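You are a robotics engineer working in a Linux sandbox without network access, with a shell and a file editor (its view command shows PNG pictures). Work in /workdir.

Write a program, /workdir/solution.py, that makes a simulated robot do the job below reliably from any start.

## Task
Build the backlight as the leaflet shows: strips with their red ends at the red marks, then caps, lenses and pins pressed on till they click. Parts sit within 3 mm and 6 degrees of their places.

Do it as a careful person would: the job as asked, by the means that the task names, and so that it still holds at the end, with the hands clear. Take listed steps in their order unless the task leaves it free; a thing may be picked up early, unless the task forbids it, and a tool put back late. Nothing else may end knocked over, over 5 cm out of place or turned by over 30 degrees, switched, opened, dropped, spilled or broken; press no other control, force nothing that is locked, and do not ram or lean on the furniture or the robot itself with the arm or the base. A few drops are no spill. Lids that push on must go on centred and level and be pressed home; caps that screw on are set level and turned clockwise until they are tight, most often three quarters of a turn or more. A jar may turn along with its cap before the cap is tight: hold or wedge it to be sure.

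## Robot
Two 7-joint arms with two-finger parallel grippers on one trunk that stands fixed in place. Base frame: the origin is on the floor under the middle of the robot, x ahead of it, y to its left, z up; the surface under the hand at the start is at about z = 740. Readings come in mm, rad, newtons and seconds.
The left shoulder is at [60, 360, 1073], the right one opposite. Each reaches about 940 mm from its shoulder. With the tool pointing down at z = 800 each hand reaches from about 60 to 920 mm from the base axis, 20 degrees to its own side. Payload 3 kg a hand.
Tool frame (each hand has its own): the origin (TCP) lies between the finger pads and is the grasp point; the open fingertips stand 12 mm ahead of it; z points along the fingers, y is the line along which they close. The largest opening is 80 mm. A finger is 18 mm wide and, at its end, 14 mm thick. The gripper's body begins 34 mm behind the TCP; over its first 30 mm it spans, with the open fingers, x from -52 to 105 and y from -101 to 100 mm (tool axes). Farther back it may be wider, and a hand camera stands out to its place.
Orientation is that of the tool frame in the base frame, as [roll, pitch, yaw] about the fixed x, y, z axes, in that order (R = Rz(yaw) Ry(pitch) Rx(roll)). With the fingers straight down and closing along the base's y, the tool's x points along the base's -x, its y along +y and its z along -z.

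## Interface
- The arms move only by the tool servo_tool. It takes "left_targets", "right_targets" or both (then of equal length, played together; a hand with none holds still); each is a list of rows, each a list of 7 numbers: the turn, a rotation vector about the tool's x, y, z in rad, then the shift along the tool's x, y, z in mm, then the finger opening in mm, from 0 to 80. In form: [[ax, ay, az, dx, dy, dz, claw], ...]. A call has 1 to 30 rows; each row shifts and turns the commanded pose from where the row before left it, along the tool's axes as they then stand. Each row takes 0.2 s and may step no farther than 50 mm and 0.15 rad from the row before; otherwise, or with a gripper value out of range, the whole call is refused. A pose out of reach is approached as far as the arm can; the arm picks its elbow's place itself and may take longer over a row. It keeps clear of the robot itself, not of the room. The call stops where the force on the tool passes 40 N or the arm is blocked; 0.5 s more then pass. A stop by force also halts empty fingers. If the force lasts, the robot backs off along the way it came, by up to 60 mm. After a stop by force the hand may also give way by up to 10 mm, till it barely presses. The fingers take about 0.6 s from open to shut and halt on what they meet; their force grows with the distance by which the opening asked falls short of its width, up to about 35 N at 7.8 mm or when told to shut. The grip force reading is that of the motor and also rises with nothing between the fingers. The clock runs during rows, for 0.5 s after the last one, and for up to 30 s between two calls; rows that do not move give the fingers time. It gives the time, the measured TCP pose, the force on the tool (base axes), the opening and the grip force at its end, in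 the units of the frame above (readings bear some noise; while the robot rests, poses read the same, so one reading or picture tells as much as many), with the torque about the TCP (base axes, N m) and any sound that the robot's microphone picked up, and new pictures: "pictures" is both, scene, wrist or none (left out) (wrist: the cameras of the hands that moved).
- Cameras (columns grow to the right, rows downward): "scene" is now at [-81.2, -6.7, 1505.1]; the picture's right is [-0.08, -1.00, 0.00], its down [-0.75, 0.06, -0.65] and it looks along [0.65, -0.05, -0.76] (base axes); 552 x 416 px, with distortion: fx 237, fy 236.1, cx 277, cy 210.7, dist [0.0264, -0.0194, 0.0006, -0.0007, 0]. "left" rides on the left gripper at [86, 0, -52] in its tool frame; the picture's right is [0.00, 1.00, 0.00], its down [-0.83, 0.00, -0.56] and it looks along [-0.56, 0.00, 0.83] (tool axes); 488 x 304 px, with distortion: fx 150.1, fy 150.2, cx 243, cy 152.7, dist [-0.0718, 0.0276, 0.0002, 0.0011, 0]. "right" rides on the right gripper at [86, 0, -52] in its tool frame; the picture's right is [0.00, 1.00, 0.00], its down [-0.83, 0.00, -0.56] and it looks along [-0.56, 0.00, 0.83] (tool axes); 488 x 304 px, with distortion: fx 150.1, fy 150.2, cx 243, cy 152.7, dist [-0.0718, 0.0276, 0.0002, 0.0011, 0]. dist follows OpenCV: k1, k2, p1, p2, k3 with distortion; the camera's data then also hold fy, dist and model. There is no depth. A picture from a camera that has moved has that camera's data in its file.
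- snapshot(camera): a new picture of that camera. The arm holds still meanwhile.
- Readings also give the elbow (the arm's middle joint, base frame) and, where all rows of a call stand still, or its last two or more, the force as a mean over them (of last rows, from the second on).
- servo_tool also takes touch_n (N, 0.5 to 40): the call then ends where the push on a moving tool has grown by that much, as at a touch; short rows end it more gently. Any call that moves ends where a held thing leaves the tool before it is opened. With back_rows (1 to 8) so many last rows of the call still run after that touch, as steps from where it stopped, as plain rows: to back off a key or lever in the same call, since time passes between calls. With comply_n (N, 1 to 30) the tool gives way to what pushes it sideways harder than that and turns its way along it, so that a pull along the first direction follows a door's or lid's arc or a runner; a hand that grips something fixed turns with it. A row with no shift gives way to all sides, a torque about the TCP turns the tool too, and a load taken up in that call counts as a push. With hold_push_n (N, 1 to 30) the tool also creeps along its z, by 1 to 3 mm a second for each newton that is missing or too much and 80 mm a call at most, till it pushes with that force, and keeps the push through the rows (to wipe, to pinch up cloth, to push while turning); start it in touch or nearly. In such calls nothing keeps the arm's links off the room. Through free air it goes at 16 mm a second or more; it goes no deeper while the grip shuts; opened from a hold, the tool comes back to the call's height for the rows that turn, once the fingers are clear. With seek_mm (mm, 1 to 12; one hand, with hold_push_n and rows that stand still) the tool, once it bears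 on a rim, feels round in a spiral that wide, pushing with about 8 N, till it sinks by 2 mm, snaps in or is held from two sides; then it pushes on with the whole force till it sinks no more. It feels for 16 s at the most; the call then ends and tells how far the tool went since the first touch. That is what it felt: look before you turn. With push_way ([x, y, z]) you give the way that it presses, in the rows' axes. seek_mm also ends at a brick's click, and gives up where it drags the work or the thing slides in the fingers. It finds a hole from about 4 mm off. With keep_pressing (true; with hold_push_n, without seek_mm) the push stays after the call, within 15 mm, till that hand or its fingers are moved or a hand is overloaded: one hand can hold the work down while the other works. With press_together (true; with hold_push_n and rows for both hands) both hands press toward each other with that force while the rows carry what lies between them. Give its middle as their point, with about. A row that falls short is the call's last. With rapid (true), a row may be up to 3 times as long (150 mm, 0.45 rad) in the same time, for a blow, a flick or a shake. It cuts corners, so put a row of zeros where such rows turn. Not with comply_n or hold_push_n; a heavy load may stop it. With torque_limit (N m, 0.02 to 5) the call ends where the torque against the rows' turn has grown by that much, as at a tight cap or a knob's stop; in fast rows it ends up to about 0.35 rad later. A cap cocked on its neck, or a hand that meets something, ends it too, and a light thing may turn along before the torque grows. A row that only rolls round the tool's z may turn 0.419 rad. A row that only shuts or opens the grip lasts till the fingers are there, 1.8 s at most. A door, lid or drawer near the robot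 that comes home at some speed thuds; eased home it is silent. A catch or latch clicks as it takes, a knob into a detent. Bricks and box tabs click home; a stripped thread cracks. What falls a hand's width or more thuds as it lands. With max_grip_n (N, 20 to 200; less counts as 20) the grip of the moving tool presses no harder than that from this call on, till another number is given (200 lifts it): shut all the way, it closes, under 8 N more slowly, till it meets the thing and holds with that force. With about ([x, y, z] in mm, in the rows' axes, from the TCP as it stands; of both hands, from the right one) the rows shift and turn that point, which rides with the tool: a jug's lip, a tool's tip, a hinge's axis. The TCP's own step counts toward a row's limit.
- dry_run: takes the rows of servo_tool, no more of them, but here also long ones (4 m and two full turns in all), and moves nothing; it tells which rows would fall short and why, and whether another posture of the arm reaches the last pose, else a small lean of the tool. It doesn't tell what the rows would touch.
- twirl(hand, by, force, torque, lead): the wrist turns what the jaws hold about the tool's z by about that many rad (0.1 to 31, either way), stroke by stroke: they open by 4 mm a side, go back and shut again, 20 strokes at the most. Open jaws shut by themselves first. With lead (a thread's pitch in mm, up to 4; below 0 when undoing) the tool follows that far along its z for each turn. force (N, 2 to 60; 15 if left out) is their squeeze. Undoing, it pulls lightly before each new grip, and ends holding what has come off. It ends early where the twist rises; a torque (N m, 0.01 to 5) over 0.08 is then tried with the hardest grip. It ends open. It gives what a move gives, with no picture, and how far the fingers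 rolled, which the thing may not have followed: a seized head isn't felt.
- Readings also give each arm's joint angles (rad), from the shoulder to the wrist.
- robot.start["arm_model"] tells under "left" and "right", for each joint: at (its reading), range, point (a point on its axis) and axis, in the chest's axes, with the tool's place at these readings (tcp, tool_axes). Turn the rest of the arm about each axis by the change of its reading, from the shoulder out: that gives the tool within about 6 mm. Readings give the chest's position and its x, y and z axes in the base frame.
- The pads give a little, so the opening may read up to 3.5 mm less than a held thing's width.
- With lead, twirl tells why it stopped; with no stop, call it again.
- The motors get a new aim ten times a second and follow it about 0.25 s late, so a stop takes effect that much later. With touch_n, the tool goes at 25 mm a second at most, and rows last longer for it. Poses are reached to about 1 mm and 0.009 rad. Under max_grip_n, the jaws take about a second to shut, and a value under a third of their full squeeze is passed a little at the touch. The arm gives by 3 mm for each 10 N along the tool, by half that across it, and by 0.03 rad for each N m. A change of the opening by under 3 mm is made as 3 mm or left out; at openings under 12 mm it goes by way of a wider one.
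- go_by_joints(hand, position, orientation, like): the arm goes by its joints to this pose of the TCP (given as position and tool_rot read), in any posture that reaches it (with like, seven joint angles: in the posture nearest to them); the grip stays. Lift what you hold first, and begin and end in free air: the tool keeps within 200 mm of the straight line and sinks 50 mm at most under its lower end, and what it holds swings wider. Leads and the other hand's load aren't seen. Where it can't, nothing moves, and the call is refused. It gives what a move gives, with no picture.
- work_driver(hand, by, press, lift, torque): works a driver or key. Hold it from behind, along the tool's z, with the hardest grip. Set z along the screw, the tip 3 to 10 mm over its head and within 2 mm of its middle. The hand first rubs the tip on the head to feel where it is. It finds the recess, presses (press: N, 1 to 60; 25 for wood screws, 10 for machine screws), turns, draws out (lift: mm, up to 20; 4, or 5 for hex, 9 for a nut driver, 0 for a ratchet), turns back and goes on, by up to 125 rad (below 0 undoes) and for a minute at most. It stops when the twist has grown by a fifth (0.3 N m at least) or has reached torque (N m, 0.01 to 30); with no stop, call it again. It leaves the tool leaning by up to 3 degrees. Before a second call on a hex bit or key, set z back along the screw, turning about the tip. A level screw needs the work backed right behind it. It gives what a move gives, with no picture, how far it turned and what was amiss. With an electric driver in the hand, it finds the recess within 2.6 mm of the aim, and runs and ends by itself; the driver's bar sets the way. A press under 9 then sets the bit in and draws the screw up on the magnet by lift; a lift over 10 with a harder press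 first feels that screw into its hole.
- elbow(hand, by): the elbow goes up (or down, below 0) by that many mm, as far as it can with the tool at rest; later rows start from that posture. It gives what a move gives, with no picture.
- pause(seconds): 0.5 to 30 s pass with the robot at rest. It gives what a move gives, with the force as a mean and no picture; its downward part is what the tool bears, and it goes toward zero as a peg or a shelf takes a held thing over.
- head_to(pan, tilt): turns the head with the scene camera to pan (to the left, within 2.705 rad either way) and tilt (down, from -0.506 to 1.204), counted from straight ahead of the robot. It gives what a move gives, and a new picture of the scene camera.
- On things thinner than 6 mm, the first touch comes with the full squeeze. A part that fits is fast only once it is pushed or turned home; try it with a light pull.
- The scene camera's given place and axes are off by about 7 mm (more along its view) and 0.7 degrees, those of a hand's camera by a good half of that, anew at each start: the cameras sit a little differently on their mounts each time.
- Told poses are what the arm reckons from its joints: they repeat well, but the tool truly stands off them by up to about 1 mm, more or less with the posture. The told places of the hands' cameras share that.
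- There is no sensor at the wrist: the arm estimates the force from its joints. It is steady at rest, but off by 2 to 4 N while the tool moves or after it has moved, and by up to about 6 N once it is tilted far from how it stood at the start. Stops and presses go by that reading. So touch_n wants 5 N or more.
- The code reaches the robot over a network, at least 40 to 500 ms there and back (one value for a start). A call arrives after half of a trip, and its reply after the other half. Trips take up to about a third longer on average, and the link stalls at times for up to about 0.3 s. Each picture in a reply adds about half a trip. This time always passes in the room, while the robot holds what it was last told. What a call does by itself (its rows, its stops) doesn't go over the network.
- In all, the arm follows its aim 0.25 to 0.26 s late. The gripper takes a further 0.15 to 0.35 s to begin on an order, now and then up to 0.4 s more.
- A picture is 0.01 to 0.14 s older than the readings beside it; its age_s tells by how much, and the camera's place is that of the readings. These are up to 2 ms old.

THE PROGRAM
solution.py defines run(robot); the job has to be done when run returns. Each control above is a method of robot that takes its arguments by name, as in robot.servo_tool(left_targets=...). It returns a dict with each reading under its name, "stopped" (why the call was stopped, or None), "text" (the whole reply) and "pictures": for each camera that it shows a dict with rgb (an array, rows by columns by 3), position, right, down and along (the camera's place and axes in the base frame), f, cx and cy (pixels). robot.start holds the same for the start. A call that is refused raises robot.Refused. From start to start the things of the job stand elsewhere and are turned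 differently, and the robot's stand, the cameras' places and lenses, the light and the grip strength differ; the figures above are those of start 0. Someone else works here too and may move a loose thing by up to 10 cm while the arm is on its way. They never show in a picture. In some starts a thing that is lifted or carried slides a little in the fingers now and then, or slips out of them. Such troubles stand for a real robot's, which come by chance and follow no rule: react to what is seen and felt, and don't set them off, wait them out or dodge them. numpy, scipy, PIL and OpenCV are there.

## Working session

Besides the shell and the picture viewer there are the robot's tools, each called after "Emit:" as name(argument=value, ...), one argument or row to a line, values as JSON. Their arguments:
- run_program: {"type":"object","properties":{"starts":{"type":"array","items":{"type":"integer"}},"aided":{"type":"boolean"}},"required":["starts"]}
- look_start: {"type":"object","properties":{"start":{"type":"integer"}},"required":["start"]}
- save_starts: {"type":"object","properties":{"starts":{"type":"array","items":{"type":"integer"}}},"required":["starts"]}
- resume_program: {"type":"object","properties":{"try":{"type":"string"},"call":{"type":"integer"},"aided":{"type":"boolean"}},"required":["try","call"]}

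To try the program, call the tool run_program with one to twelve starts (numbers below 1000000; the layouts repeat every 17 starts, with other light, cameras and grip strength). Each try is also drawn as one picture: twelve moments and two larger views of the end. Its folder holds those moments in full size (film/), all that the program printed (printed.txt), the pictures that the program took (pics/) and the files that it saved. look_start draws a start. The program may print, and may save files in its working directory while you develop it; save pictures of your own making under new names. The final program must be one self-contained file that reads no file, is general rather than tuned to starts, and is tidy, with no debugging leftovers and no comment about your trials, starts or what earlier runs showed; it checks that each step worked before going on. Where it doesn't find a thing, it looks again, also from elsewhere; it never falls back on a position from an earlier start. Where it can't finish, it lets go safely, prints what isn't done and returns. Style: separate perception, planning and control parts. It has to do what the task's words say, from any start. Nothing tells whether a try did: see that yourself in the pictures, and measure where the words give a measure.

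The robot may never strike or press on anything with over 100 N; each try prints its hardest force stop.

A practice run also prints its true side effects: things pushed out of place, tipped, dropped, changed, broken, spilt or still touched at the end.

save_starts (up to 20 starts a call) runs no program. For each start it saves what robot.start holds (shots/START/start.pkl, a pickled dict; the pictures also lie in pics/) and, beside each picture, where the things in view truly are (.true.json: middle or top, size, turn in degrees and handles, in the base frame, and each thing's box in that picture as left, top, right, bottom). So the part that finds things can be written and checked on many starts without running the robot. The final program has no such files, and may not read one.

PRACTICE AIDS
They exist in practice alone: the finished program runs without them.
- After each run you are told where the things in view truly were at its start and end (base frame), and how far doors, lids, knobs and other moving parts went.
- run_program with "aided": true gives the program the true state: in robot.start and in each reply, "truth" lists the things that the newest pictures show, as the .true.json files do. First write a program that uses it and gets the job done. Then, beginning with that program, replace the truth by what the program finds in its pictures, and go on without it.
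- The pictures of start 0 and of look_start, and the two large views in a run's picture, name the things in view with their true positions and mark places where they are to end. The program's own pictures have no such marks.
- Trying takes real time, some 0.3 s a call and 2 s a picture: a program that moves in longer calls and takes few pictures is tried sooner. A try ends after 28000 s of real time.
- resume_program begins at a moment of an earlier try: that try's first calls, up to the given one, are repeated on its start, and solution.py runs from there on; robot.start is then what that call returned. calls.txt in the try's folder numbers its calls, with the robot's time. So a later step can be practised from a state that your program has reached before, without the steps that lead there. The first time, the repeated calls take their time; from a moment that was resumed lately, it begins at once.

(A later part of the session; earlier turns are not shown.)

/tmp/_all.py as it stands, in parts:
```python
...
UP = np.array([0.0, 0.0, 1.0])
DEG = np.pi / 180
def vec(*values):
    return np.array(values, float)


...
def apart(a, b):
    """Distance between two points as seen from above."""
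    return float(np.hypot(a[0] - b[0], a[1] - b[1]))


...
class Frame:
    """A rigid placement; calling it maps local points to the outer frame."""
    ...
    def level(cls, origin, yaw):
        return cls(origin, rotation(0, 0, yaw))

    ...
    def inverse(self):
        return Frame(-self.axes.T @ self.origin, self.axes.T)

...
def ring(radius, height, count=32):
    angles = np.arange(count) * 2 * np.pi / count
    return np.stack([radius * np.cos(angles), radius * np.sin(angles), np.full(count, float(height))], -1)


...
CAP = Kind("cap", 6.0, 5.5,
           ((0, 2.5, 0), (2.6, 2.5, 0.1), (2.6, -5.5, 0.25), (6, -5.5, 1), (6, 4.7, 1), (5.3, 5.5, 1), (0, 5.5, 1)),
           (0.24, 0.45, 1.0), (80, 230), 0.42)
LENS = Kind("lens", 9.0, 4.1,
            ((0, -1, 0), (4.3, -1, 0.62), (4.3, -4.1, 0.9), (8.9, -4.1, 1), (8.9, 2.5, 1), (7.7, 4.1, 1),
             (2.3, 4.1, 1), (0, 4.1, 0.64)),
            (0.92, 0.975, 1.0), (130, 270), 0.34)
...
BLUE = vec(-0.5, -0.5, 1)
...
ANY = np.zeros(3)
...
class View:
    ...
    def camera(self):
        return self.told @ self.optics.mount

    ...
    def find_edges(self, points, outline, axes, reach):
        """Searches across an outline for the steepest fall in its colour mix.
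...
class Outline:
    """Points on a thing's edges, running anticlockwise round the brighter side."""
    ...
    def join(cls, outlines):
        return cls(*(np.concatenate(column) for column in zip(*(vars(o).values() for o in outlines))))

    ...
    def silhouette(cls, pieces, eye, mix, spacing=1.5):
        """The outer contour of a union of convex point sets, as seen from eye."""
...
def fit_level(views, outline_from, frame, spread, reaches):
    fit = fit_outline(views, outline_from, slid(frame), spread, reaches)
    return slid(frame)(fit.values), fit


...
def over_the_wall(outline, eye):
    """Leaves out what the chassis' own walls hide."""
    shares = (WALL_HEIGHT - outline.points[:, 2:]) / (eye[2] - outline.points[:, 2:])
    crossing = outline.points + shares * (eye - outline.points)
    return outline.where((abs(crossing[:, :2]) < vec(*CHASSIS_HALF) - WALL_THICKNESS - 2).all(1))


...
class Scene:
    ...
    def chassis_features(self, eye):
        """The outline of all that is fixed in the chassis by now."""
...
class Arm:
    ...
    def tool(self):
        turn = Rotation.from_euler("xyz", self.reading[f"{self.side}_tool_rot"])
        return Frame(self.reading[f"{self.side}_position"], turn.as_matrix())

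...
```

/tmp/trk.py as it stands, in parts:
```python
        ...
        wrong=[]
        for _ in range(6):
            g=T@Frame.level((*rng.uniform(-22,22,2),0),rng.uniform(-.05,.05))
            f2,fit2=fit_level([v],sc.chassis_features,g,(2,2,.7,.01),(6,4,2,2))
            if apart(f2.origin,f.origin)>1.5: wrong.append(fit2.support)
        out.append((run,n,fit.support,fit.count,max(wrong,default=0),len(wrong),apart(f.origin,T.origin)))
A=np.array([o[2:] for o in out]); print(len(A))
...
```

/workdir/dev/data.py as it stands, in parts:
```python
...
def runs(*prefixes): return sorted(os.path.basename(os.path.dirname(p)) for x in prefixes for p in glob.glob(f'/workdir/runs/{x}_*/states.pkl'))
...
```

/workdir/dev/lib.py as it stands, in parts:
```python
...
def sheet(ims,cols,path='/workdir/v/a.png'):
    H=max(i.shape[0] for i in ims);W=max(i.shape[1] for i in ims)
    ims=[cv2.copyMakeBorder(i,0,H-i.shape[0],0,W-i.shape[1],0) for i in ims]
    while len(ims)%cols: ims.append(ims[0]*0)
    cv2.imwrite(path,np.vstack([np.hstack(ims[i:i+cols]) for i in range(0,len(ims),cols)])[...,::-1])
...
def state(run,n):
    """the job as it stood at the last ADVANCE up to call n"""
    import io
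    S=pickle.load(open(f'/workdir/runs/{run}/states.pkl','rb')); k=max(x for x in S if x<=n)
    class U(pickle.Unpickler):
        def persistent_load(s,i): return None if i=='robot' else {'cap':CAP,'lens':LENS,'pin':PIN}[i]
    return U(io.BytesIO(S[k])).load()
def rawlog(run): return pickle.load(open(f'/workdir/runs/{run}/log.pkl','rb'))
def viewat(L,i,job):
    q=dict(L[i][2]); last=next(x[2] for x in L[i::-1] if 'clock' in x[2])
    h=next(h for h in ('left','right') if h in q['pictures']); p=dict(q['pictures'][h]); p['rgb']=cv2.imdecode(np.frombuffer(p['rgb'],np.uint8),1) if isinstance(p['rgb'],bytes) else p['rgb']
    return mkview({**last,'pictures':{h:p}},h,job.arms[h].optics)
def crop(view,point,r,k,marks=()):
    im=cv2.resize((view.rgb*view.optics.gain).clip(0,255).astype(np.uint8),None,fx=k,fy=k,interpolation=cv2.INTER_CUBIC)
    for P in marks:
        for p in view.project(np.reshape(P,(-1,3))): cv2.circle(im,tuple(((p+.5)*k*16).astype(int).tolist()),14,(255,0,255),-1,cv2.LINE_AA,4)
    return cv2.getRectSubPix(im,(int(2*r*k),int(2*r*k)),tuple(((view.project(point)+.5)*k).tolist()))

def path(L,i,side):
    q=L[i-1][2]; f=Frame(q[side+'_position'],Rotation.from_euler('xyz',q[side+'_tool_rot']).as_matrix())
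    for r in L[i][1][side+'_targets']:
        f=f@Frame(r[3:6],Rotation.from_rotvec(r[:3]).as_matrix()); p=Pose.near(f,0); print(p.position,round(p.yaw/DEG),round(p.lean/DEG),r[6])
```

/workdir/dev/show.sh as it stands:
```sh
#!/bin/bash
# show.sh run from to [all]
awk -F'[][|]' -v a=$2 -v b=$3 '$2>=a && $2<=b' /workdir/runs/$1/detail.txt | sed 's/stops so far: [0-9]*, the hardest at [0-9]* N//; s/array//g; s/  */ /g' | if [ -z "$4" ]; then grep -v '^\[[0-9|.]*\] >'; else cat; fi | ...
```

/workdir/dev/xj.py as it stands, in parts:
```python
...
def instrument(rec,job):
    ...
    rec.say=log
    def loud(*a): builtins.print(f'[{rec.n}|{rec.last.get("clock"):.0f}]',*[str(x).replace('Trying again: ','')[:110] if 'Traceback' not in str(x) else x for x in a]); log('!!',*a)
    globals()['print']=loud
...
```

```bash
cd /workdir && python3 - <<'E'
s=open('/tmp/trk.py').read()
s=s.replace("out=[];","""def agree(sc,v,f):
    o=sc.chassis_features(f.inverse()(v.camera.origin)); vis,found,_,off=v.find_edges(f(o.points),o,f.axes,2)
    hits=found&(abs(off)<0.9); al=abs(o.tangents[:,0])>0.8
    return min(hits[m].sum()/(( vis&m).sum()+4) for m in (al,~al)),(vis&~al).sum()
out=[];""").replace("wrong.append(fit2.support)","wrong.append(agree(sc,v,f2)[0])").replace("fit.support,fit.count,max","*agree(sc,v,f),max").replace("[::2]","").replace("range(6)","range(10)").replace("rng.uniform(-22,22,2)","rng.uniform(-22,22,2)*(1,rng.choice([.1,1]))")
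s+="for o in sorted(out,key=lambda o:-o[4])[:5]: print(o)\n"
open('/tmp/trk2.py','w').write(s)
E
time python3 /tmp/trk2.py
```

```text
285
support [0.25 0.42 0.56 0.75 0.89 0.94 0.96]
count [ 14.    27.04  40.    66.   129.6  174.32 206.  ]
wrong [0.07 0.09 0.13 0.21 0.35 0.41 0.64]
nwrong [ 3.  5.  6.  8. 10. 10. 10.]
err [0.04 0.13 0.35 0.86 1.58 1.86 2.14]
margin [0.06 0.11 0.3  0.53]
('017_start38', 514, np.float64(0.25), np.int64(40), np.float64(0.19047619047619047), 10, 1.5583184306260411)
('017_start48', 316, np.float64(0.37037037037037035), np.int64(23), np.float64(0.2), 10, 1.6136761348885096)
('017_start38', 628, np.float64(0.3902439024390244), np.int64(37), np.float64(0.3333333333333333), 8, 0.7720863969033394)
('017_start47', 460, np.float64(0.3902439024390244), np.int64(37), np.float64(0.25), 10, 1.2891659378819296)
('017_start39', 605, np.float64(0.40816326530612246), np.int64(45), np.float64(0.2127659574468085), 10, 1.024689145702859)
('017_start43', 588, np.float64(0.41818181818181815), np.int64(51), np.float64(0.20754716981132076), 10, 0.9617409603149695)
('017_start43', 354, np.float64(0.42424242424242425), np.int64(62), np.float64(0.3333333333333333), 9, 0.8120551871428682)
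('017_start40', 382, np.float64(0.4473684210526316), np.int64(34), np.float64(0.125), 10, 0.7958386027917372)
('017_start39', 528, np.float64(0.7441860465116279), np.int64(39), np.float64(0.6428571428571429), 6, 1.4950951331615974)
('017_start41', 245, np.float64(0.7619047619047619), np.int64(59), np.float64(0.42857142857142855), 9, 1.3163941927501823)
('017_start43', 614, np.float64(0.5333333333333333), np.int64(41), np.float64(0.4228187919463087), 10, 0.15004350059319238)
('017_start49', 576, np.float64(0.4918032786885246), np.int64(57), np.float64(0.41935483870967744), 8, 1.447941903509549)
('017_start48', 65, np.float64(0.9215686274509803), np.int64(149), np.float64(0.41292134831460675), 5, 0.09508671406841214)
real	1m48.610s
user	1m43.954s
sys	0m0.347s
```

```bash
cd /workdir && sed -n 135,253p src/b2_chassis.py; sed -n 150,236p src/a_geometry.py
```

```text
def darkest_spot(view, point, scope=7.0):
    """Looks for a hole of the holder near a point; returns how much darker than the top it is, and its middle."""
    steps = np.arange(-scope - 4, scope + 4.1, 0.5)
    points = point + grid(steps, steps)
    if not view.sees(point + ring(scope, 0, 8)).all():
        return 0.0, point
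    light = cv2.GaussianBlur(view.colours_at(view.project(points)).mean(-1), (0, 0), 3)
    inner = np.s_[8:-8, 8:-8]
    cell = np.unravel_index(light[inner].argmin(), light[inner].shape)
    return 1 - light[inner][cell] / np.percentile(light, 30), points[inner][cell]


def find_hole(view, point):
    """The middle of the holder's hole near a point, or None."""
    darkness, spot = darkest_spot(view, point)
    if darkness < 0.25:
        return None
    rim = Outline.circle((0, 0, 0), HOLDER_BORE, DARK)
    return fit_level([view], lambda _eye: rim, Frame(spot), (1, 1, 0.01, 0.001), (2, 2))[0].origin


def find_furniture(views, table):
    """Finds the chassis, the leaflet and what the parts are supplied on; returns their frames by name."""
    found = {"chassis": find_chassis(views, table)}
    low, trays = Overview(views, table), Overview(views, table + TRAY_HEIGHT)
    elsewhere = ~trays.covered_by(found["chassis"], CHASSIS_HALF, 4) if found["chassis"] else 1
    green, wood = trays.votes(is_table), trays.votes(is_wood)

    def lower_edge(x, y):
        along = abs(y) < LEAFLET_HALF_WIDTH
        beside = (abs(abs(y) - LEAFLET_HALF_WIDTH - 25) < 15) & (abs(x - 8) < 8)
        return along & (x > 3) & (x < 45), (along & (x < -4) & (x > -20)) | beside

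    score, x, y, yaw = low.best_match(-low.votes(is_table) * elsewhere * (low.points[..., 0] > 700), lower_edge,
                                      LEAFLET_HALF_WIDTH + 50, np.arange(-44, 45, 2) * DEG)
    if score > 1.2:
        found["leaflet"] = Frame.level((x, y, table), yaw)
        elsewhere = elsewhere & ~trays.covered_by(found["leaflet"] @ Frame((200, 0, 0)), (200, LEAFLET_HALF_WIDTH), 20)
    found["holder"] = trays.find_box(np.maximum(trays.votes(is_black), -green - 1) * elsewhere, HOLDER_HALF, table, 1.0)
    found["board"] = trays.find_box(wood * elsewhere, BOARD_HALF, table, 1.3)
    if found["board"]:
        elsewhere = elsewhere & ~trays.covered_by(found["board"], BOARD_HALF, 6)
    found["rack"] = trays.find_box(np.where(elsewhere, (wood - green) / 2, -1), RACK_HALF, table, 0.7)
    for name, outline_from in (("holder", holder_outline), ("board", top_edges(BOARD_HALF, TRAY_HEIGHT, PALE)),
                               ("rack", top_edges(RACK_HALF, RACK_PLATE, NOT_GREEN))):
        if found[name]:
            found[name], _ = fit_level(views, outline_from, found[name], (4, 4, 0.01, 0.04), (3, 2, 2))
    if found["holder"]:
        found["holder"] = max(both_ways(found["holder"]), key=lambda way: sum(
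            darkest_spot(view, hole)[0] ** 2 for view in views for hole in way(HOLDER_HOLES)))
    return {name: frame for name, frame in found.items() if frame}


def calibrate(views, chassis):
    """Learns a camera's mount error and colour cast from its views of the bare chassis.

    Returns the chassis' frame as that arm sees it, or None if the views don't agree.
    """
    optics = views[0].optics

    def place(values, view):
        return (view.camera @ Frame.nudge(values[4:]).inverse() @ view.told.inverse()
                @ slid(chassis)(values))

    spread = (8, 8, 0.05, 0.03, 5, 5, 5, 0.01, 0.01, 0.01)
    rough = fit_outline(views, rim_outline, place, spread, (14, 10, 6, 4, 3))
    fine = fit_outline(views, chassis_outline, place, spread, (4, 3, 2, 2, 2), rough.values)
    if fine.support < 0.6:
        return None
    optics.mount, optics.calibrated = Frame.nudge(fine.values[4:]), True
    chassis = slid(chassis)(fine.values)
    floor = chassis(grid(range(-120, 121, 10), (-36, -24, 24, 36), FLOOR_HEIGHT))
    white = np.concatenate([view.colours(floor) for view in views])
    white = white[((white / optics.gain).max(1) < 250) & (white.min(1) > 120)]
    if len(white):
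        optics.gain = optics.gain / np.median(white / white[:, 1:2], axis=0)
    return chassis


def strip_outline(_eye=None):
    x, y = STRIP_HALF
    return Outline.join(
        [Outline.line((-side * 130, -side * y, 0), (side * 130, -side * y, 0), ANY, 8) for side in (1, -1)]
        + [Outline.circle((x, 0, 0), HOLE_RADIUS, DARK, 8) for x in STRIP_HOLES]
        + [Outline.circle((x, 0, DIODE_HEIGHT), DIODE_RADIUS, YELLOW, 12) for x in DIODES]
        + [Outline.rectangle(PLUG_SPAN, (-PLUG_HALF_WIDTH, PLUG_HALF_WIDTH), PLUG_HEIGHT, RED, 4)])


def fit_strip(views, frame, spread=(6, 6, 6, 0.05, 0.03, 0.03)):
    """Refines a strip's frame; returns None if no strip is there."""
    fit = fit_outline(views, strip_outline, nudged(frame), spread, (5, 3, 2, 2))
    return frame @ Frame.nudge(fit.values) if fit.support > 0.56 and fit.count > 25 else None


def find_strips(views, table):
    """Finds strips by a red plug with three yellow diodes in line."""
    yaws = np.arange(0, 360, 0.5) * DEG
    probes = np.array([[(x + dx, 0, DIODE_HEIGHT) for dx in (0, -9, 9)] for x in DIODES]) - PLUG
    fan = np.stack([probes @ rotation(0, 0, yaw).T for yaw in yaws])
    plugs = [(view, ray) for view in views for ray, pixels in view.blobs(is_red, view.rays) if pixels > 5]
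    strips = []
    for view, ray in sorted(plugs, key=lambda plug: plug[1][2]):
        guesses = np.array([view.at_height(ray, table + height + PLUG_HEIGHT) for height in range(2, 24, 3)])
        if any(apart(guess, strip(PLUG)) < 12 for guess in guesses for strip in strips):
            continue
        points = (guesses[:, None, None, None] + fan).reshape(-1, 3, 3)
        yellow = np.array([other.colours_at(other.project(points)) @ YELLOW for other in views])
        seen = np.array([other.sees(points[:, 0]) for other in views])
        contrast = (seen * (yellow[..., 0] - yellow[..., 1:].max(-1))).max(0).clip(0, 50)
        scores = contrast.reshape(len(guesses), len(yaws), len(DIODES)).sum(-1)
        index, turn = np.unravel_index(scores.argmax(), scores.shape)
        guess = Frame.level(guesses[index], yaws[turn]) @ Frame(-PLUG)
        # The two arms don't quite agree, so only one of them is asked.
        nearest = sorted((other for other in views if other.optics is view.optics),
                         key=lambda other: (other is not view, apart(other.camera.origin, guess.origin)))
        strip = scores.max() > 45 and fit_strip(nearest[:3], guess)
        if strip and all(apart(strip.origin, other.origin) > 12 for other in strips):
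            strips.append(strip)
    return strips
def post(radius, top, bottom, x, y):
    return np.vstack([ring(radius, top, 12), ring(radius, bottom, 12)]) + (x, y, 0)


# =============================================================================
# Drawings of the things
# =============================================================================

NOMINAL_TABLE = 740.0

# The chassis: origin under its middle, x away from the red marks.
CHASSIS_HALF = (171.8, 103.7)
WALL_HEIGHT = 19.3
WALL_THICKNESS = 3.0
FLOOR_HEIGHT = 3.5
RIB_ROWS = (-60.0, 0.0, 60.0)
RIB_HALF_WIDTH = 6.5
RIB_HEIGHT = 10.3
STUD_HEIGHT = 21.0
MARK_SPAN = (-165.2, -152.0)
MARK_HALF_WIDTH = 10.75
MARK_HEIGHT = 5.5
SOCKETS = ((-40.0, 30.0), (40.0, -30.0))
SOCKET_RADIUS = 7.75
SOCKET_BORE = 2.7
SOCKET_HEIGHT = 11.0
LAID_STRIP_HEIGHT = 13.0

# A strip: origin in the middle of its upper face, x away from the red end.
STRIP_HALF = (150.0, 10.0)
STRIP_THICKNESS = 2.0
STRIP_HOLES = (-118.0, 135.0)
HOLE_RADIUS = 2.3
DIODES = (-80.0, 0.0, 80.0)
DIODE_RADIUS = 2.5
DIODE_HEIGHT = 3.0
PLUG_SPAN = (-148.0, -136.0)
PLUG_HALF_WIDTH = 7.0
PLUG_HEIGHT = 6.7
PLUG = vec(sum(PLUG_SPAN) / 2, 0, PLUG_HEIGHT)

# What the parts are supplied on: origin under the middle, x along the longer side.
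TRAY_HEIGHT = 12.0
HOLDER_HALF = (90.0, 62.5)
HOLDER_HOLES = ((-69.0, -25.0, TRAY_HEIGHT), (-69.0, 25.0, TRAY_HEIGHT))
HOLDER_BORE = 3.0
BOARD_HALF = (65.0, 35.0)
RACK_HALF = (100.0, 67.5)
RACK_PLATE = 5.0
RACK_HEIGHT = 18.0
RACK_BAR = (84.0, 96.0)

# The leaflet: origin in the middle of its lower edge, x toward its back.
LEAFLET_HALF_WIDTH = 210.0
LEAFLET_HEIGHT = 265.0
LEAFLET_RAKE = 110.0
LEAFLET_DEPTH = 195.0

# Each thing as convex pieces.
CHASSIS_DETAILS = (
    [post(HOLE_RADIUS, STUD_HEIGHT, RIB_HEIGHT, x, y) for x in STRIP_HOLES for y in RIB_ROWS]
    + [post(SOCKET_RADIUS, SOCKET_HEIGHT, FLOOR_HEIGHT, x, y) for x, y in SOCKETS]
    + [block(MARK_SPAN, (y - MARK_HALF_WIDTH, y + MARK_HALF_WIDTH), MARK_HEIGHT, FLOOR_HEIGHT) for y in RIB_ROWS])
CHASSIS_PIECES = (
    [slab(CHASSIS_HALF, FLOOR_HEIGHT)]
    + [block((x * CHASSIS_HALF[0], x * (CHASSIS_HALF[0] - WALL_THICKNESS)), (-CHASSIS_HALF[1], CHASSIS_HALF[1]),
             WALL_HEIGHT + 1) for x in (-1, 1)]
    + [block((-CHASSIS_HALF[0], CHASSIS_HALF[0]), (y * CHASSIS_HALF[1], y * (CHASSIS_HALF[1] - WALL_THICKNESS)),
             WALL_HEIGHT + 1) for y in (-1, 1)]
    + [slab((STRIP_HALF[0], RIB_HALF_WIDTH), LAID_STRIP_HEIGHT - STRIP_THICKNESS) + (0, y, 0) for y in RIB_ROWS]
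    + CHASSIS_DETAILS)
STRIP_DETAILS = ([block(PLUG_SPAN, (-PLUG_HALF_WIDTH, PLUG_HALF_WIDTH), PLUG_HEIGHT)]
                 + [post(DIODE_RADIUS + 1, DIODE_HEIGHT, 0, x, 0) for x in DIODES])
STRIP_PIECES = STRIP_DETAILS + [block((x, x + 30), (-STRIP_HALF[1], STRIP_HALF[1]), 0, -STRIP_THICKNESS)
                                for x in np.arange(-STRIP_HALF[0], STRIP_HALF[0], 30)]
PIECES = {
    "chassis": CHASSIS_PIECES,
    "holder": [slab(HOLDER_HALF, TRAY_HEIGHT)],
    "board": [slab(BOARD_HALF, TRAY_HEIGHT)],
    "rack": [slab(RACK_HALF, RACK_PLATE)] + [block(x * vec(*RACK_BAR), (-RACK_HALF[1], RACK_HALF[1]), RACK_HEIGHT)
                                             for x in (-1, 1)],
    "leaflet": [block((share * LEAFLET_RAKE - 4, LEAFLET_DEPTH), (-LEAFLET_HALF_WIDTH - 4, LEAFLET_HALF_WIDTH + 4),
                      (share + 0.05) * LEAFLET_HEIGHT) for share in np.arange(0, 1, 0.05)],
}


@dataclass(frozen=True)
```

```bash
cd /workdir && cat > /tmp/trk3.py <<'E'
import sys; sys.path.insert(0,'/workdir/dev')
from data import *
def agree(feat,v,f):
    o=feat(f.inverse()(v.camera.origin)); vis,found,_,off=v.find_edges(f(o.points),o,f.axes,2)
    hits=found&(abs(off)<0.9); al=abs(o.tangents[:,0])>0.8
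    return min(hits[m].sum()/(( vis&m).sum()+4) for m in (al,~al))
def variant(sc,mix,r):
    def feat(eye):
        ex=[Outline.silhouette([np.vstack([ring(s.kind.radius-r,z) for z in (-s.kind.half_height+1,s.kind.half_height-1)])+s.point],eye,BLUE if s.kind is CAP else mix,spacing=2.5) for s in sc.seats if s.filled and s.kind in (CAP,LENS)]
        return Outline.join([sc.chassis_features(eye)]+[over_the_wall(o,eye) for o in ex])
    return feat
out=[]; rng=np.random.default_rng(0)
for run in runs('017'):
    L=rawlog(run); D=open(f'/workdir/runs/{run}/detail.txt').read()
    for n in sorted({int(x) for x in re.findall(r'\[(\d+)\|[\d.]+\] +chassis',D)}):
        if not L[n][2]['pictures']: continue
        ch=[t for t in L[n][2].get('truth') or [] if 'chassis' in t['name']]
        if not ch: continue
        job=state(run,n); sc=job.scene
        if sum(s.filled for s in sc.seats)<13: continue
        v=viewat(L,n,job)
        side='left' if 'left' in L[n][2]['pictures'] else 'right'
        op=L[n][2][side+'_opening']
        if L[n][1].get(side+'_targets',[[1]*7])[-1][6]==0 and op>3: v.load_boxes=[(vec(-10,-9,0),vec(10,9,22))]
        T=Frame.level((*ch[0]['centre'][:2],sc.table),ch[0]['yaw']*DEG)
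        G=[T@Frame.level((*rng.uniform(-22,22,2)*(1,rng.choice([.1,1])),0),rng.uniform(-.05,.05)) for _ in range(5)]
        row=[]; f0=None
        for feat in (sc.chassis_features,variant(sc,BLUE,0),variant(sc,ANY,0),variant(sc,BLUE,-.3)):
            f,fit=fit_level([v],feat,T,(2,2,.7,.01),(6,4,2,2)); f0=f0 or f
            wrong=[agree(feat,v,f2) for f2 in (fit_level([v],feat,g,(2,2,.7,.01),(6,4,2,2))[0] for g in G) if apart(f2.origin,f.origin)>2]
            c=f.inverse()(v.tool(vec(0,0,10)))*(1,1,0)+13*UP
            row.append((agree(feat,v,f),max(wrong,default=0),apart(f(c),f0(c)),apart(f.origin,T.origin)))
        out.append(row)
A=np.array(out); print(len(A))
for j in range(4):
    print(j,*[f'{name} {np.percentile(A[:,j,k],(0,2,10,50,90,100))}' for k,name in enumerate(('true','wrong','shift','err'))],sep='\n   ')
E
time python3 /tmp/trk3.py
```

```text
98
0
   true [0.25 0.39 0.47 0.71 0.86 0.91]
   wrong [0.07 0.09 0.13 0.19 0.32 0.5 ]
   shift [0. 0. 0. 0. 0. 0.]
   err [0.09 0.22 0.41 1.16 1.74 2.14]
1
   true [0.41 0.45 0.55 0.7  0.85 0.87]
   wrong [0.04 0.04 0.06 0.12 0.22 0.3 ]
   shift [0.01 0.02 0.03 0.11 0.4  0.9 ]
   err [0.08 0.2  0.37 1.12 1.72 2.13]
2
   true [0.53 0.58 0.63 0.74 0.8  0.86]
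   wrong [0.1  0.1  0.12 0.2  0.29 0.39]
   shift [0.01 0.02 0.04 0.11 0.4  0.9 ]
   err [0.1  0.22 0.36 1.12 1.73 2.11]
3
   true [0.35 0.37 0.47 0.63 0.79 0.86]
   wrong [0.03 0.04 0.06 0.11 0.19 0.31]
   shift [0.02 0.02 0.04 0.11 0.36 0.8 ]
   err [0.06 0.2  0.36 1.12 1.75 2.1 ]
real	1m46.538s
user	1m43.806s
sys	0m0.388s
```

```bash
cd /workdir && python3 - <<'E'
import sys; sys.path.insert(0,'/workdir/dev')
from lib import *
L=rawlog('017_start45')
for i in range(763,773):
    n,k,q=L[i]; print(i,n,q.get('right_position'),q.get('right_opening'),q.get('right_contact_force'),q.get('right_moment'),[(t['centre'],t['tilt'],t['yaw']) for t in q['truth'] if 'chassis' in t['name'] or 'pin' in t['name']])
job=state('017_start45',763)
I=[i for i in range(736,768) if L[i][2]['pictures']]; print(I)
P={737:(468.5,-221,750),738:(468.5,-221,750),749:(480,-224,750),750:(480,-224,750),751:(480,-224,750)}
sheet([crop(viewat(L,i,job),vec(*P.get(i,(507,-227,750) if i>756 else (475,-222,750))),50,3) for i in I[1:]],4)
E
```

```text
763 servo_tool [506.8, -227.2, 780.1] 27.2 [1.4, 1.0, 0.8] [-0.17, 0.28, -0.08] [([665.0, -138.0, 750.0], 0, -178.0)]
764 servo_tool [507.1, -226.6, 758.4] 27.2 [1.3, 1.5, 1.2] [-0.07, 0.18, -0.05] [([665.0, -138.0, 750.0], 0, -178.0)]
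765 servo_tool [507.0, -226.2, 758.2] 16.8 [1.0, 2.7, 0.3] [-0.11, 0.22, 0.28] [([669.0, -138.0, 750.0], 0, -178.0)]
766 elbow [507.3, -226.2, 758.1] 16.6 [1.1, 2.4, 0.8] [-0.01, 0.12, 0.29] [([670.0, -139.0, 750.0], 0, -178.0)]
767 servo_tool [507.9, 70.8, 782.0] 16.0 [0.7, 0.5, -2.7] [0.33, 0.28, -0.11] [([522.0, 252.0, 764.0], 7, -120.0)]
768 servo_tool [508.0, 70.6, 782.1] 16.0 [0.8, 0.4, -2.5] [0.33, 0.31, -0.09] [([522.0, 252.0, 764.0], 7, -120.0)]
769 servo_tool [507.8, 69.4, 784.4] 16.0 [0.9, -1.3, -3.7] [0.05, 0.29, -0.18] [([522.0, 251.0, 765.0], 7, -120.0)]
770 servo_tool [559.6, 39.4, 776.3] 16.0 [0.3, 1.1, -2.6] [0.0, 0.1, -0.32] [([682.0, -98.0, 761.0], 6, 105.0)]
771 servo_tool [560.5, 40.3, 758.2] 16.0 [0.0, 0.9, 0.1] [-0.22, 0.24, 0.03] [([683.0, -97.0, 750.0], 0, 105.0)]
772 servo_tool [560.5, 40.2, 758.2] 16.0 [-0.3, 0.3, 0.6] [-0.18, 0.06, 0.0] [([683.0, -97.0, 750.0], 0, 105.0)]
[736, 737, 738, 747, 749, 751, 760, 762, 763, 767]
```

View /workdir/v/a.png

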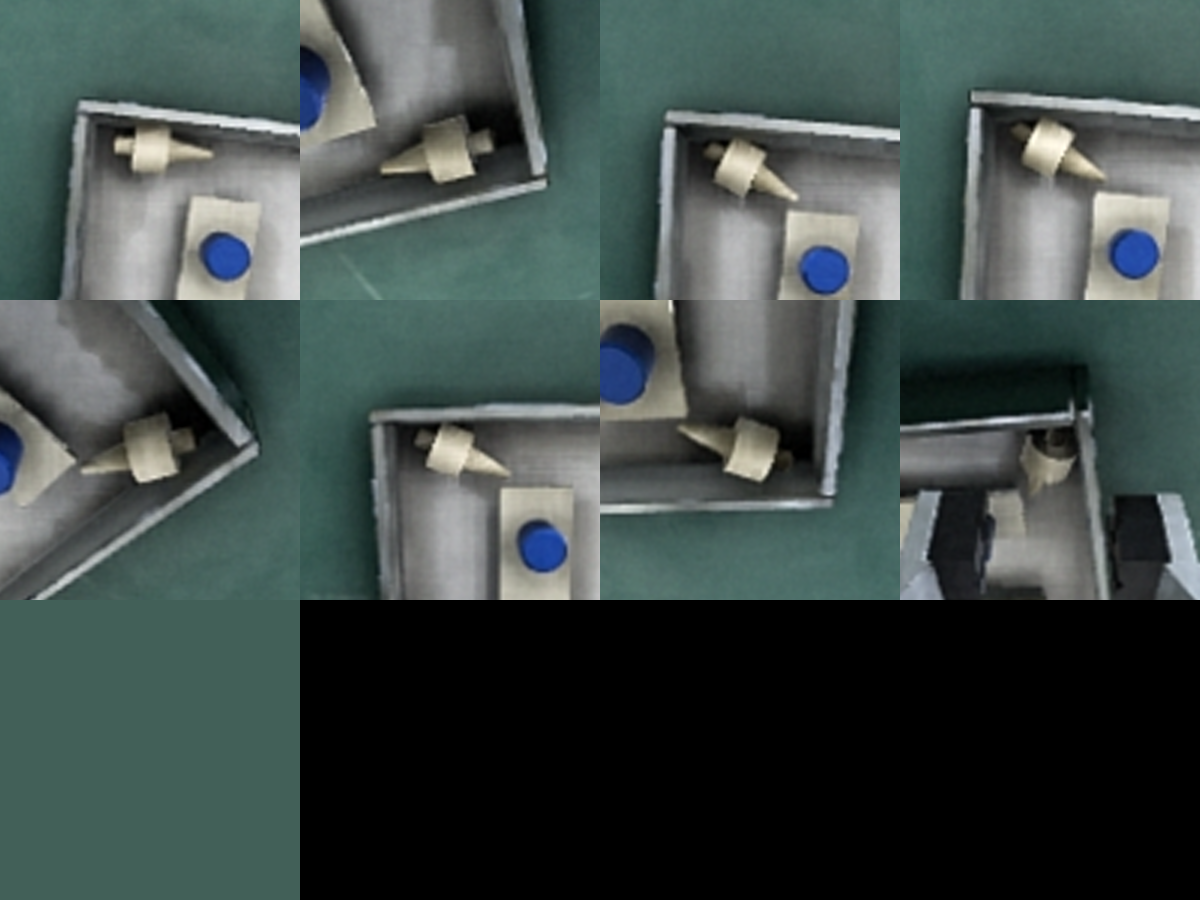

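```bash
cd /workdir && for s in 39 43 45 49; do echo == $s; W=150 dev/show.sh 017_start$s 0 800 | awk '/DROPPED/{p=1} p{print} /SET DOWN|SEATED/{p=0}' | grep -v 'ADVANCE\|examine\|SURVEY\|PRESS\|chassis ((' | sed 's/ T \(cap\|lens\|pin\)/ T/; s/Trying again: //; s/ xy \[.*//' | cut -c1-120; done
```

```text
== 39
[74|231.1] !! DROPPED cap [155. 88.].
[87|275.6] INSPECT right cap[ 785.4 -482.1 745.7] t0 y0 q0.97 T d[ 0.6 0.1 -0.7] t0 y99.0
[90|282.2] lower right (785,-482,755.2 y-105 l0) over -0.3
[91|283.6] grip 10.4 [-0.3 0. 9.2] seating
[93|289.3] lower right (666,-146,768.4 y-75 l0) over 1.0
[101|297.1] SEATED 5
[266|683.2] !! DROPPED lens [-22. 29.].
[281|732.9] INSPECT left lens[609. 265. 756.3] t0 y0 q0.99 T d[41. 36. -0.3] t0 y-91.0
[283|738.5] lower left (609,265,765.7 y-0 l0) over 0.2
[284|739.8] grip 16.6 [0.3 0. 9.7] seating
[286|745.8] lower left (669,-91,767.3 y0 l0) over 0.8
[298|756.9] SEATED 11
[319|798.3] !! DROPPED lens [-149. -30.].
[334|847.8] INSPECT left lens[651.4 343.2 756.3] t0 y0 q0.99 T d[45.6 -1.2 -0.3] t0 y-91.0
[336|853.7] lower left (651,343,765.8 y0 l0) over -0.5
[337|855.2] grip 16.7 [0.9 0. 9. ] seating
[339|860.9] lower left (615,-8,766.9 y-60 l0) over 0.6
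[347|868.7] SEATED 13
[371|910.2] !! DROPPED lens [-156. 30.].
[386|962.2] INSPECT left lens[742.8 299. 756.3] t0 y0 q0.98 T d[-0.8 -0. -0.3] t0 y-91.0
[388|967.8] lower left (743,299,765.7 y60 l0) over -0.3
[389|969.1] grip 16.4 [-0.4 0. 9.2] seating
[391|974.4] lower left (619,72,766.7 y60 l0) over 1.1
[401|983.9] SEATED 15
[560|1375.2] !! DROPPED pin [-148. 30.].
[576|1427.5] INSPECT left pin[458.3 218. 746.5] t90 y111 q0.91 T d[ 105.7 -105. 12.5] t0 y-57.0
[580|1450.5] lower right (457,218,754.6 y111 l0) over 0.3
[581|1451.9] grip 11.3 [0.6 0. 8.3] put lean 0
[585|1467.5] lower right (440,161,755.0 y60 l0) over 1.4
[587|1470.0] SET DOWN
== 43
[80|247.4] !! DROPPED cap [-22. 33.].
[95|297.5] INSPECT right cap[ 794. -422.1 756.8] t0 y0 q0.92 T d[0. 0.1 0.2] t0 y-69.0
[97|302.9] lower right (794,-422,766.2 y-105 l0) over 0.5
[98|304.6] grip 10.6 [-0.7 0. 10. ] seating
[101|311.6] lower right (746,-134,768.2 y-45 l0) over 5.6
[113|324.9] SEATED 5
[268|721.0] !! DROPPED lens [ -5. -78.].
[283|775.6] INSPECT left lens[654.9 220.9 755.4] t0 y0 q0.99 T d[46.1 -0.9 0.6] t0 y-90.0
[285|781.8] lower left (655,221,765.0 y0 l0) over -0.4
[286|783.3] grip 16.9 [-0.2 0. 9.1] seating
[290|792.4] lower left (610,-78,765.9 y-0 l0) over 1.1
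[301|804.8] FROM ABOVE
[303|808.7] lower left (611,-79,773.0 y-0 l1) over 1.4
[311|817.8] SEATED 11
[335|869.1] !! DROPPED lens [-60. 43.].
[350|925.4] INSPECT left lens[722.7 164.3 755.4] t0 y0 q0.98 T d[ 0.3 -1.3 0.6] t0 y-121.0
[352|931.4] lower left (723,165,765.2 y75 l0) over 0.3
[353|933.0] grip 16.5 [0.1 0. 9.8] seating
[355|938.4] lower left (687,-15,767.4 y75 l0) over 0.7
[363|947.7] SEATED 13
[386|994.6] !! DROPPED lens [-156. 88.].
[401|1049.8] INSPECT left lens[764.2 347.7 743.4] t0 y0 q0.98 T d[-0.2 -0.7 0.6] t0 y-152.0
[403|1055.9] lower left (764,348,753.2 y75 l0) over 0.9
[404|1057.5] grip 16.7 [ 0.1 0. 10.4] seating
[406|1064.1] lower left (612,-138,767.7 y-15 l0) over 2.2
[416|1075.7] SEATED 15
[635|1781.4] !! DROPPED pin [-22. 24.].
[648|1832.5] INSPECT right pin[586.3 -55.1 753.5] t0 y0 q0.76 T d[21.7 36.1 3.5] t0 y-89.0
[650|1839.2] lower right (586,-54,764.6 y90 l0) over -0.4
[651|1840.7] grip 11.7 [ 1.6 0. 10.6] put lean 0
[654|1855.5] lower right (608,198,765.9 y90 l0) over -0.0
[656|1858.5] SET DOWN
== 45
[100|300.2] !! DROPPED cap [-22. 24.].
[113|348.0] INSPECT right cap[ 877.2 -433.2 745.7] t0 y0 q0.97 T d[-0.2 0.2 -0.7] t0 y-118.0
[119|363.0] lower right (872,-435,755.0 y15 l10) over -0.4
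[120|364.4] grip 10.8 [-3.3 0. 10.1] seating
[123|370.7] lower right (749,-165,768.5 y-15 l10) over 5.7
[133|379.9] SEATED 5
[352|775.3] !! DROPPED lens [151. 88.].
[366|826.0] INSPECT right lens[706.4 32.5 744.3] t0 y0 q0.98 T d[ 0.6 0.5 -0.3] t0 y176.0
[368|831.6] lower right (706,33,753.7 y-75 l0) over 0.6
[369|833.0] grip 16.4 [-0.1 0. 10.1] seating
[372|839.6] lower right (711,-224,767.2 y-60 l0) over 0.2
[375|843.2] SEATED 11
[400|896.8] !! DROPPED lens [151. -30.].
[415|947.9] INSPECT left lens[705.8 242.3 756.3] t0 y0 q0.99 T d[ 1.2 -0.3 -0.3] t0 y-79.0
[417|953.4] lower left (706,242,765.8 y45 l0) over 0.0
[418|954.8] grip 16.6 [0.6 0. 9.5] seating
[420|960.4] lower left (564,-87,766.7 y60 l0) over 1.5
[426|966.5] SEATED 13
[451|1013.6] !! DROPPED lens [144. 30.].
[466|1063.8] INSPECT left lens[814. 257.2 756.3] t0 y0 q0.99 T d[ 1. -0.2 -0.3] t0 y-100.0
[468|1069.5] lower left (814,257,765.9 y90 l0) over -0.4
[469|1071.0] grip 16.4 [0.1 0. 9.1] seating
[472|1081.5] lower left (557,-148,766.7 y-150 l0) over 1.4
[483|1091.7] SEATED 15
[669|1628.0] !! DROPPED pin [157. 88.].
[689|1688.6] INSPECT left pin[491. 162.7 746.6] t90 y-54 q0.95 T d[ 19. -244.7 12.4] t0 y76.0
[691|1696.9] lower left (496,155,756.2 y-54 l-50) over 0.4
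[692|1698.3] grip 11.2 [-1.8 0. 13.3] put lean 40
[697|1710.5] lower left (671,178,767.7 y-90 l40) over -1.0
[699|1713.1] SET DOWN
== 49
[79|238.0] !! DROPPED cap [155. 30.].
[94|284.9] INSPECT right cap[ 719.4 -396.2 758. ] t0 y0 q0.97 T d[-0.4 0.2 -1. ] t0 y-86.0
[97|291.7] lower right (719,-396,767.1 y-60 l0) over -0.1
[98|293.1] grip 10.5 [-0.1 0. 9.4] seating
[101|299.6] lower right (669,-128,769.0 y-60 l0) over 0.4
[109|308.1] SEATED 5
[220|530.6] !! DROPPED lens [-22. 31.].
[235|582.9] INSPECT left lens[626.8 209.5 756.6] t0 y0 q0.99 T d[-11.8 -84.5 2.4] t0 y62.0
[237|589.6] lower left (627,210,766.0 y60 l0) over 0.7
[238|591.0] grip 16.4 [-0.2 0. 10.2] seating
[240|595.8] lower left (615,87,767.9 y60 l0) over 1.0
[250|605.9] FROM ABOVE
[252|609.5] lower left (615,87,773.9 y60 l-0) over 0.5
[254|612.0] SEATED 11
[287|665.7] !! DROPPED lens [-22. 27.].
[300|714.5] INSPECT left lens[747.5 270.3 756.6] t0 y0 q0.99 T d[-0.5 -0.3 -0.6] t0 y-90.0
[302|720.6] lower left (748,270,766.3 y60 l0) over -0.3
[303|722.1] grip 16.6 [0.5 0. 9.2] seating
[305|727.2] lower left (675,85,767.4 y60 l0) over 1.1
[311|733.8] SEATED 13
[333|783.4] !! DROPPED lens [-42. 16.].
[346|832.0] INSPECT left lens[694.1 404.5 744.6] t0 y0 q0.99 T d[-1.1 -0.5 -0.6] t0 y-153.0
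[348|838.0] lower left (694,404,754.1 y-30 l0) over -0.1
[349|839.4] grip 16.6 [0.8 0. 9.4] seating
[351|846.1] lower left (612,-74,767.3 y-60 l0) over 1.3
[361|856.3] SEATED 15
[535|1299.7] !! DROPPED pin [144. -88.].
[552|1355.7] INSPECT right gone T d[-102.1 186.7 -7. ] t0 y-87.0
[557|1369.8] INSPECT left pin[679.2 400.7 746.8] t90 y114 q0.97 T d[-1.2 2.3 -0.8] t90 y25.0
[560|1379.6] lower left (676,409,756.3 y114 l-50) over 0.4
[561|1381.0] grip 11.3 [-1.7 -0. 13.4] put lean 40
[567|1397.6] lower left (609,255,768.0 y-90 l40) over -0.8
[569|1400.5] SET DOWN
```

```bash
cd /workdir && for s in 39 43 45 49; do echo == $s; W=150 dev/show.sh 017_start$s 0 800 | grep  'INSPECT\|DRAG\|!!\|grip.*lean\|SET DOWN\|PRESSED' | grep -v 'INSPECT.*q0.9[5-9].*d\[ *-\?[01]\.' | grep -v 'DROPPED' | sed 's/ T \(cap\|lens\|pin\)/ T/; s/Trying again: //; s/ xy \[.*//; s/|[0-9.]*\]//; s/INSPECT/I/; s/\] t[0-9]* y-\?[0-9.]*$//' | grep -v 'pin\[.*74[67]\.' | cut -c1-90 | awk '/SET DOWN/{printf " SET"; next} /grip/{printf " grip %s", $3; next} {printf "\n%s",$0}'; echo; done
```

```text
== 39

[59 I right cap[ 556.3 -382. 757.7] t0 y0 q0.94 T d[ 0.7 -1. -0.7 grip 9.7 SET
[167 !! the fingers met something on their way down.
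[181 I right cap[ 760.7 -159.8 745.7] t180 y0 q0.92 T d[ 0.3 -0.2 -0.7
[184 !! the fingers met something on their way down. grip 9.1 SET grip 10.8 SET
[281 I left lens[609. 265. 756.3] t0 y0 q0.99 T d[41. 36. -0.3
[299 I left lens[650.6 301.2 756.3] t0 y0 q0.99 T d[45.4 -1.2 -0.3
[334 I left lens[651.4 343.2 756.3] t0 y0 q0.99 T d[45.6 -1.2 -0.3
[403 I left lens[644.5 11.9 747.8] t0 y0 q0.84 T d[-0.5 -0.9 0.2
[407 DRAG (644,12,763.9 y-19 l0) (643,-16,763.9 y-19 l0)
[409 I left lens[644.3 -14.1 747.8] t0 y0 q0.86 T d[-0.3 0.1 0.2 grip 16.6 SET
[450 I left lens[596.4 142.3 747.8] t0 y0 q0.83 T d[-0.4 -0.3 0.2
[457 DRAG (596,142,763.9 y-4 l0) (594,114,763.9 y-4 l0)
[463 I left lens[595.1 116.9 747.8] t0 y0 q0.81 T d[-0.1 0.1 0.2 grip 16.3 SET
[496 I left lens[656.5 144.6 747.9] t0 y0 q0.79 T d[-0.5 0.4 0.1
[500 DRAG (656,136,764.0 y-4 l0) (654,108,764.0 y-4 l0)
[502 I left lens[655.7 119.9 747.8] t0 y0 q0.87 T d[-0.7 -0.9 0.2 grip 16.4 SET grip 11.2 SET grip 11.2 SET grip 11.3 SET grip 11.2 SET
[618 I left pin[643.9 148.8 750.2] t90 y166 q0.78 T d[-19.9 -39.8 8.8
[622 DRAG (648,135,768.7 y-4 l0) (657,139,768.7 y-4 l0)
[626 I right gone T d[-139.3 90.7 -5.7
[629 I left pin[645.9 150.2 750.4] t90 y167 q0.79 T d[-3.9 0.8 -0.4
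[634 DRAG (650,136,768.9 y-4 l0) (660,138,768.9 y-4 l0)
[636 I left pin[646.7 151.4 750.4] t90 y175 q0.77 T d[-3.7 0.6 -0.4
[640 DRAG (651,135,768.9 y-19 l0) (661,137,768.9 y-19 l0)
[641 I left gone T d[-29.6 -43.7 8.6
[641 !! no loose pin is in sight.
[653 I right gone T d[ 33.6 190.8 -5.7
[655 I left gone T d[-19.4 -41.4 8.8
[655 !! no loose pin is in sight.
[669 I left pin[643.6 151. 750.4] t90 y-175 q0.78 T d[-19.6 -42. 8.6
[673 DRAG (652,136,768.9 y-4 l0) (662,138,768.9 y-4 l0)
[674 I left gone T d[-26.5 -43.3 8.6
[674 !! no loose pin is in sight.
[688 I right gone T d[25.9 93.2 -6.8
[689 I right gone T d[ 79.8 336.2 -1.7
[690 I right gone T d[ 27. 190.1 -6.8
[692 I left gone T d[-20.9 -42.5 8.8
[692 !! no loose pin is in sight.
[706 I left gone T d[-20.7 -41.4 8.8
[706 !! no loose pin is in sight.
[719 I right gone T d[26.7 92.4 -9.7
[720 I right gone T d[ 77.1 271. 0.3
[721 !! Not done: pin at (-40, 30)
== 43

[95 I right cap[ 794. -422.1 756.8] t0 y0 q0.92 T d[0. 0.1 0.2
[145 I right cap[ 728.1 -563. 744.8] t0 y0 q0.93 T d[0.9 0. 0.2
[149 !! the right hand lost its load.
[166 !! a cap is not where it was. grip 11.0 SET
[283 I left lens[654.9 220.9 755.4] t0 y0 q0.99 T d[46.1 -0.9 0.6
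[418 I left lens[543.2 -56.3 746.9] t180 y0 q0.81 T d[-0.2 -0.7 1.1 grip 16.7 SET
[431 I right lens[ 606.1 -168.3 746.9] t180 y0 q0.63 T d[-0.1 -0.7 1.1 grip 16.5 SET
[440 I right lens[ 720.6 -241.2 743.4] t180 y0 q0.92 T d[0.4 0.2 0.6 grip 16.5 SET
[450 I right lens[ 560.8 -479. 748.2] t90 y-120 q0.84 T d[ 1.2 -1. 0.8
[451 !! a lens is not where it was. grip 16.7 SET
[482 I left lens[478.6 117.6 748.8] t90 y-17 q0.90 T d[ 0.4 -0.6 0.2 grip 16.5 SET
[505 I right lens[ 560.7 -479.1 748.1] t90 y-122 q0.83 T d[ 1.3 -0.9 0.9
[506 !! a lens is not where it was.
[521 I right gone T d[-1.2 0.5 1.1
[527 I right lens[ 561.1 -479.1 748. ] t90 y-122 q0.84 T d[ 0.9 -0.9 1. 
[528 !! a lens is not where it was.
[542 I right gone T d[ -74.7 -138.9 -14.8
[543 I right gone T d[ 26.9 120.5 5.7
[545 I right lens[ 561. -478.7 748.1] t90 y-120 q0.84 T d[ 1. -1.3 0.9
[547 !! a lens is not where it was.
[563 I right lens[450.1 3.9 747.4] t0 y0 q0.64 T d[-1.1 1.1 0.6
[568 DRAG (459,4,763.5 y92 l0) (487,5,763.5 y92 l0)
[570 I right lens[475. 6.1 747.2] t0 y0 q0.70 T d[0. 0.9 0.8 grip 16.5 SET
[597 I right gone T d[ 19.7 165.8 -4.8
[599 I right lens[ 561. -479. 748.1] t90 y-123 q0.85 T d[ 1. -1. 0.9 grip 16.9 SET
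[648 I right pin[586.3 -55.1 753.5] t0 y0 q0.76 T d[21.7 36.1 3.5 grip 11.7 SET grip 11.4 SET
[699 !! Not done: pin at (-40, 30)
[699 !! clock cap
== 45

[40 !! the right hand lost its load.
[214 !! the cap did not click.
[247 I right cap[ 662.1 -177.6 749.3] t0 y0 q0.90 T d[-0.1 0.6 -0.3 grip 10.8 SET
[276 I right cap[513.5 -49.4 749.2] t180 y0 q0.92 T d[ 0.5 0.4 -0.2 grip 10.4 SET grip 10.8 SET
[318 I left lens[755.8 160. 756.3] t0 y0 q1.00 T d[ 1.2 0. -0.3
[445 I left lens[751.3 250.7 756.3] t0 y0 q1.00 T d[ 0.7 0.3 -0.3
[491 I right lens[ 491.1 -170.9 747.8] t0 y0 q0.87 T d[-0.1 0.9 0.2
[498 DRAG (491,-171,763.9 y-96 l0) (509,-168,763.9 y-96 l0)
[502 I right lens[ 492.2 -112.8 747.8] t0 y0 q0.92 T d[-0.2 0.8 0.2
[509 DRAG (492,-113,763.9 y-96 l0) (520,-116,763.9 y-96 l0)
[512 I right lens[ 516.7 -115.7 747.8] t0 y0 q0.86 T d[0.3 0.7 0.2 grip 16.4 SET
[543 I right lens[ 507.9 -170.4 747.8] t0 y0 q0.84 T d[0.1 0.4 0.2 grip 16.6 SET
[584 I right lens[ 478.2 -226.7 747.6] t0 y0 q0.74 T d[18.8 25.7 11.4
[589 DRAG (492,-228,763.7 y-96 l0) (483,-225,763.7 y-96 l0)
[594 I right lens[ 471.4 -224.7 748. ] t0 y0 q0.76 T d[25.6 23.7 11. 
[601 DRAG (480,-226,764.1 y-96 l0) (508,-229,764.1 y-96 l0)
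[606 I right lens[ 496.2 -228.2 747.8] t0 y0 q0.77 T d[ 0.8 27.2 11.2 grip 16.4 SET grip 11.2 SET grip 11.2 SET
[701 I left pin[670.4 167.6 756.2] t0 y0 q0.97 T d[ -26.4 -263.6 0.8
[736 I right gone T d[-24.4 138.4 -7.7
[738 I right pin[ 468.5 -221.2 750.4] t90 y86 q0.70 T d[28.5 21.2 8.6
[744 DRAG (482,-223,768.9 y-96 l0) (522,-227,768.9 y-96 l0)
[751 I right pin[ 479.8 -224.2 750.2] t90 y64 q0.72 T d[26.2 22.2 8.8
[756 DRAG (480,-224,768.7 y-96 l0) (508,-227,768.7 y-96 l0)
[762 I right pin[ 507.3 -226.9 750.4] t90 y70 q0.64 T d[23.7 24.9 8.6 grip 16.8 SET
[776 I right gone T d[ 31. -22. 12.3
[780 !! Not done: pin at (-40, 30)
[780 !! clock cap
== 49

[154 I right cap[ 638.7 -148.9 749.6] t0 y0 q0.90 T d[ 0.3 -0.1 -0.6 grip 10.5 SET
[188 I left lens[701.7 228.7 756.6] t0 y0 q1.00 T d[-0.7 -0.7 -0.6
[235 I left lens[626.8 209.5 756.6] t0 y0 q0.99 T d[-11.8 -84.5 2.4
[255 I left lens[701.5 270.4 756.6] t0 y0 q1.00 T d[-0.5 -0.4 -0.6
[281 I left lens[604.5 292.5 756.6] t0 y0 q1.00 T d[96.5 19.5 -0.6
[363 I left lens[640.6 27.8 757. ] t0 y0 q0.84 T d[ 3.4 0.2 -9.  grip 16.4 SET
[372 I left lens[800.2 159.4 744.6] t0 y0 q1.00 T d[-1.2 -0.4 -0.6
[391 I left lens[633.1 52.2 748.1] t0 y0 q0.52 T d[-0.1 -0.2 3.9
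[396 DRAG (644,58,764.2 y-16 l0) (645,98,764.2 y-16 l0)
[398 I left lens[644.9 28.4 748.4] t0 y0 q0.87 T d[-0.9 -0.4 -0.4
[402 DRAG (645,28,764.5 y-16 l0) (644,0,764.5 y-16 l0)
[404 I left lens[644.5 3. 748. ] t0 y0 q0.89 T d[-0.5 -0. -0.  grip 16.4 SET
[449 I left lens[634.7 60.4 752.8] t90 y126 q0.82 T d[-1.7 0.6 0.2 grip 7.3 SET
[459 I left lens[794.9 160.3 749.4] t90 y90 q0.91 T d[-0.9 -0.3 -0.4 grip 16.4 SET
[469 I left lens[840.4 318.3 744.6] t180 y0 q0.93 T d[-0.4 -0.3 -0.6 grip 16.8 SET grip 16.4 SET grip 11.4 SET grip 11.3 SET
[552 I right gone T d[-102.1 186.7 -7.  grip 11.3 SET
[589 I right gone T d[ 4.7 99. -6. 
[590 I right gone T d[ 7.5 174.6 -6. 
[592 I right pin[ 533.3 -122.4 750.5] t90 y96 q0.81 T d[17.7 -4.6 8.5 grip 26.7 SET grip 11.3 SET
[648 !! The backlight is built.
```

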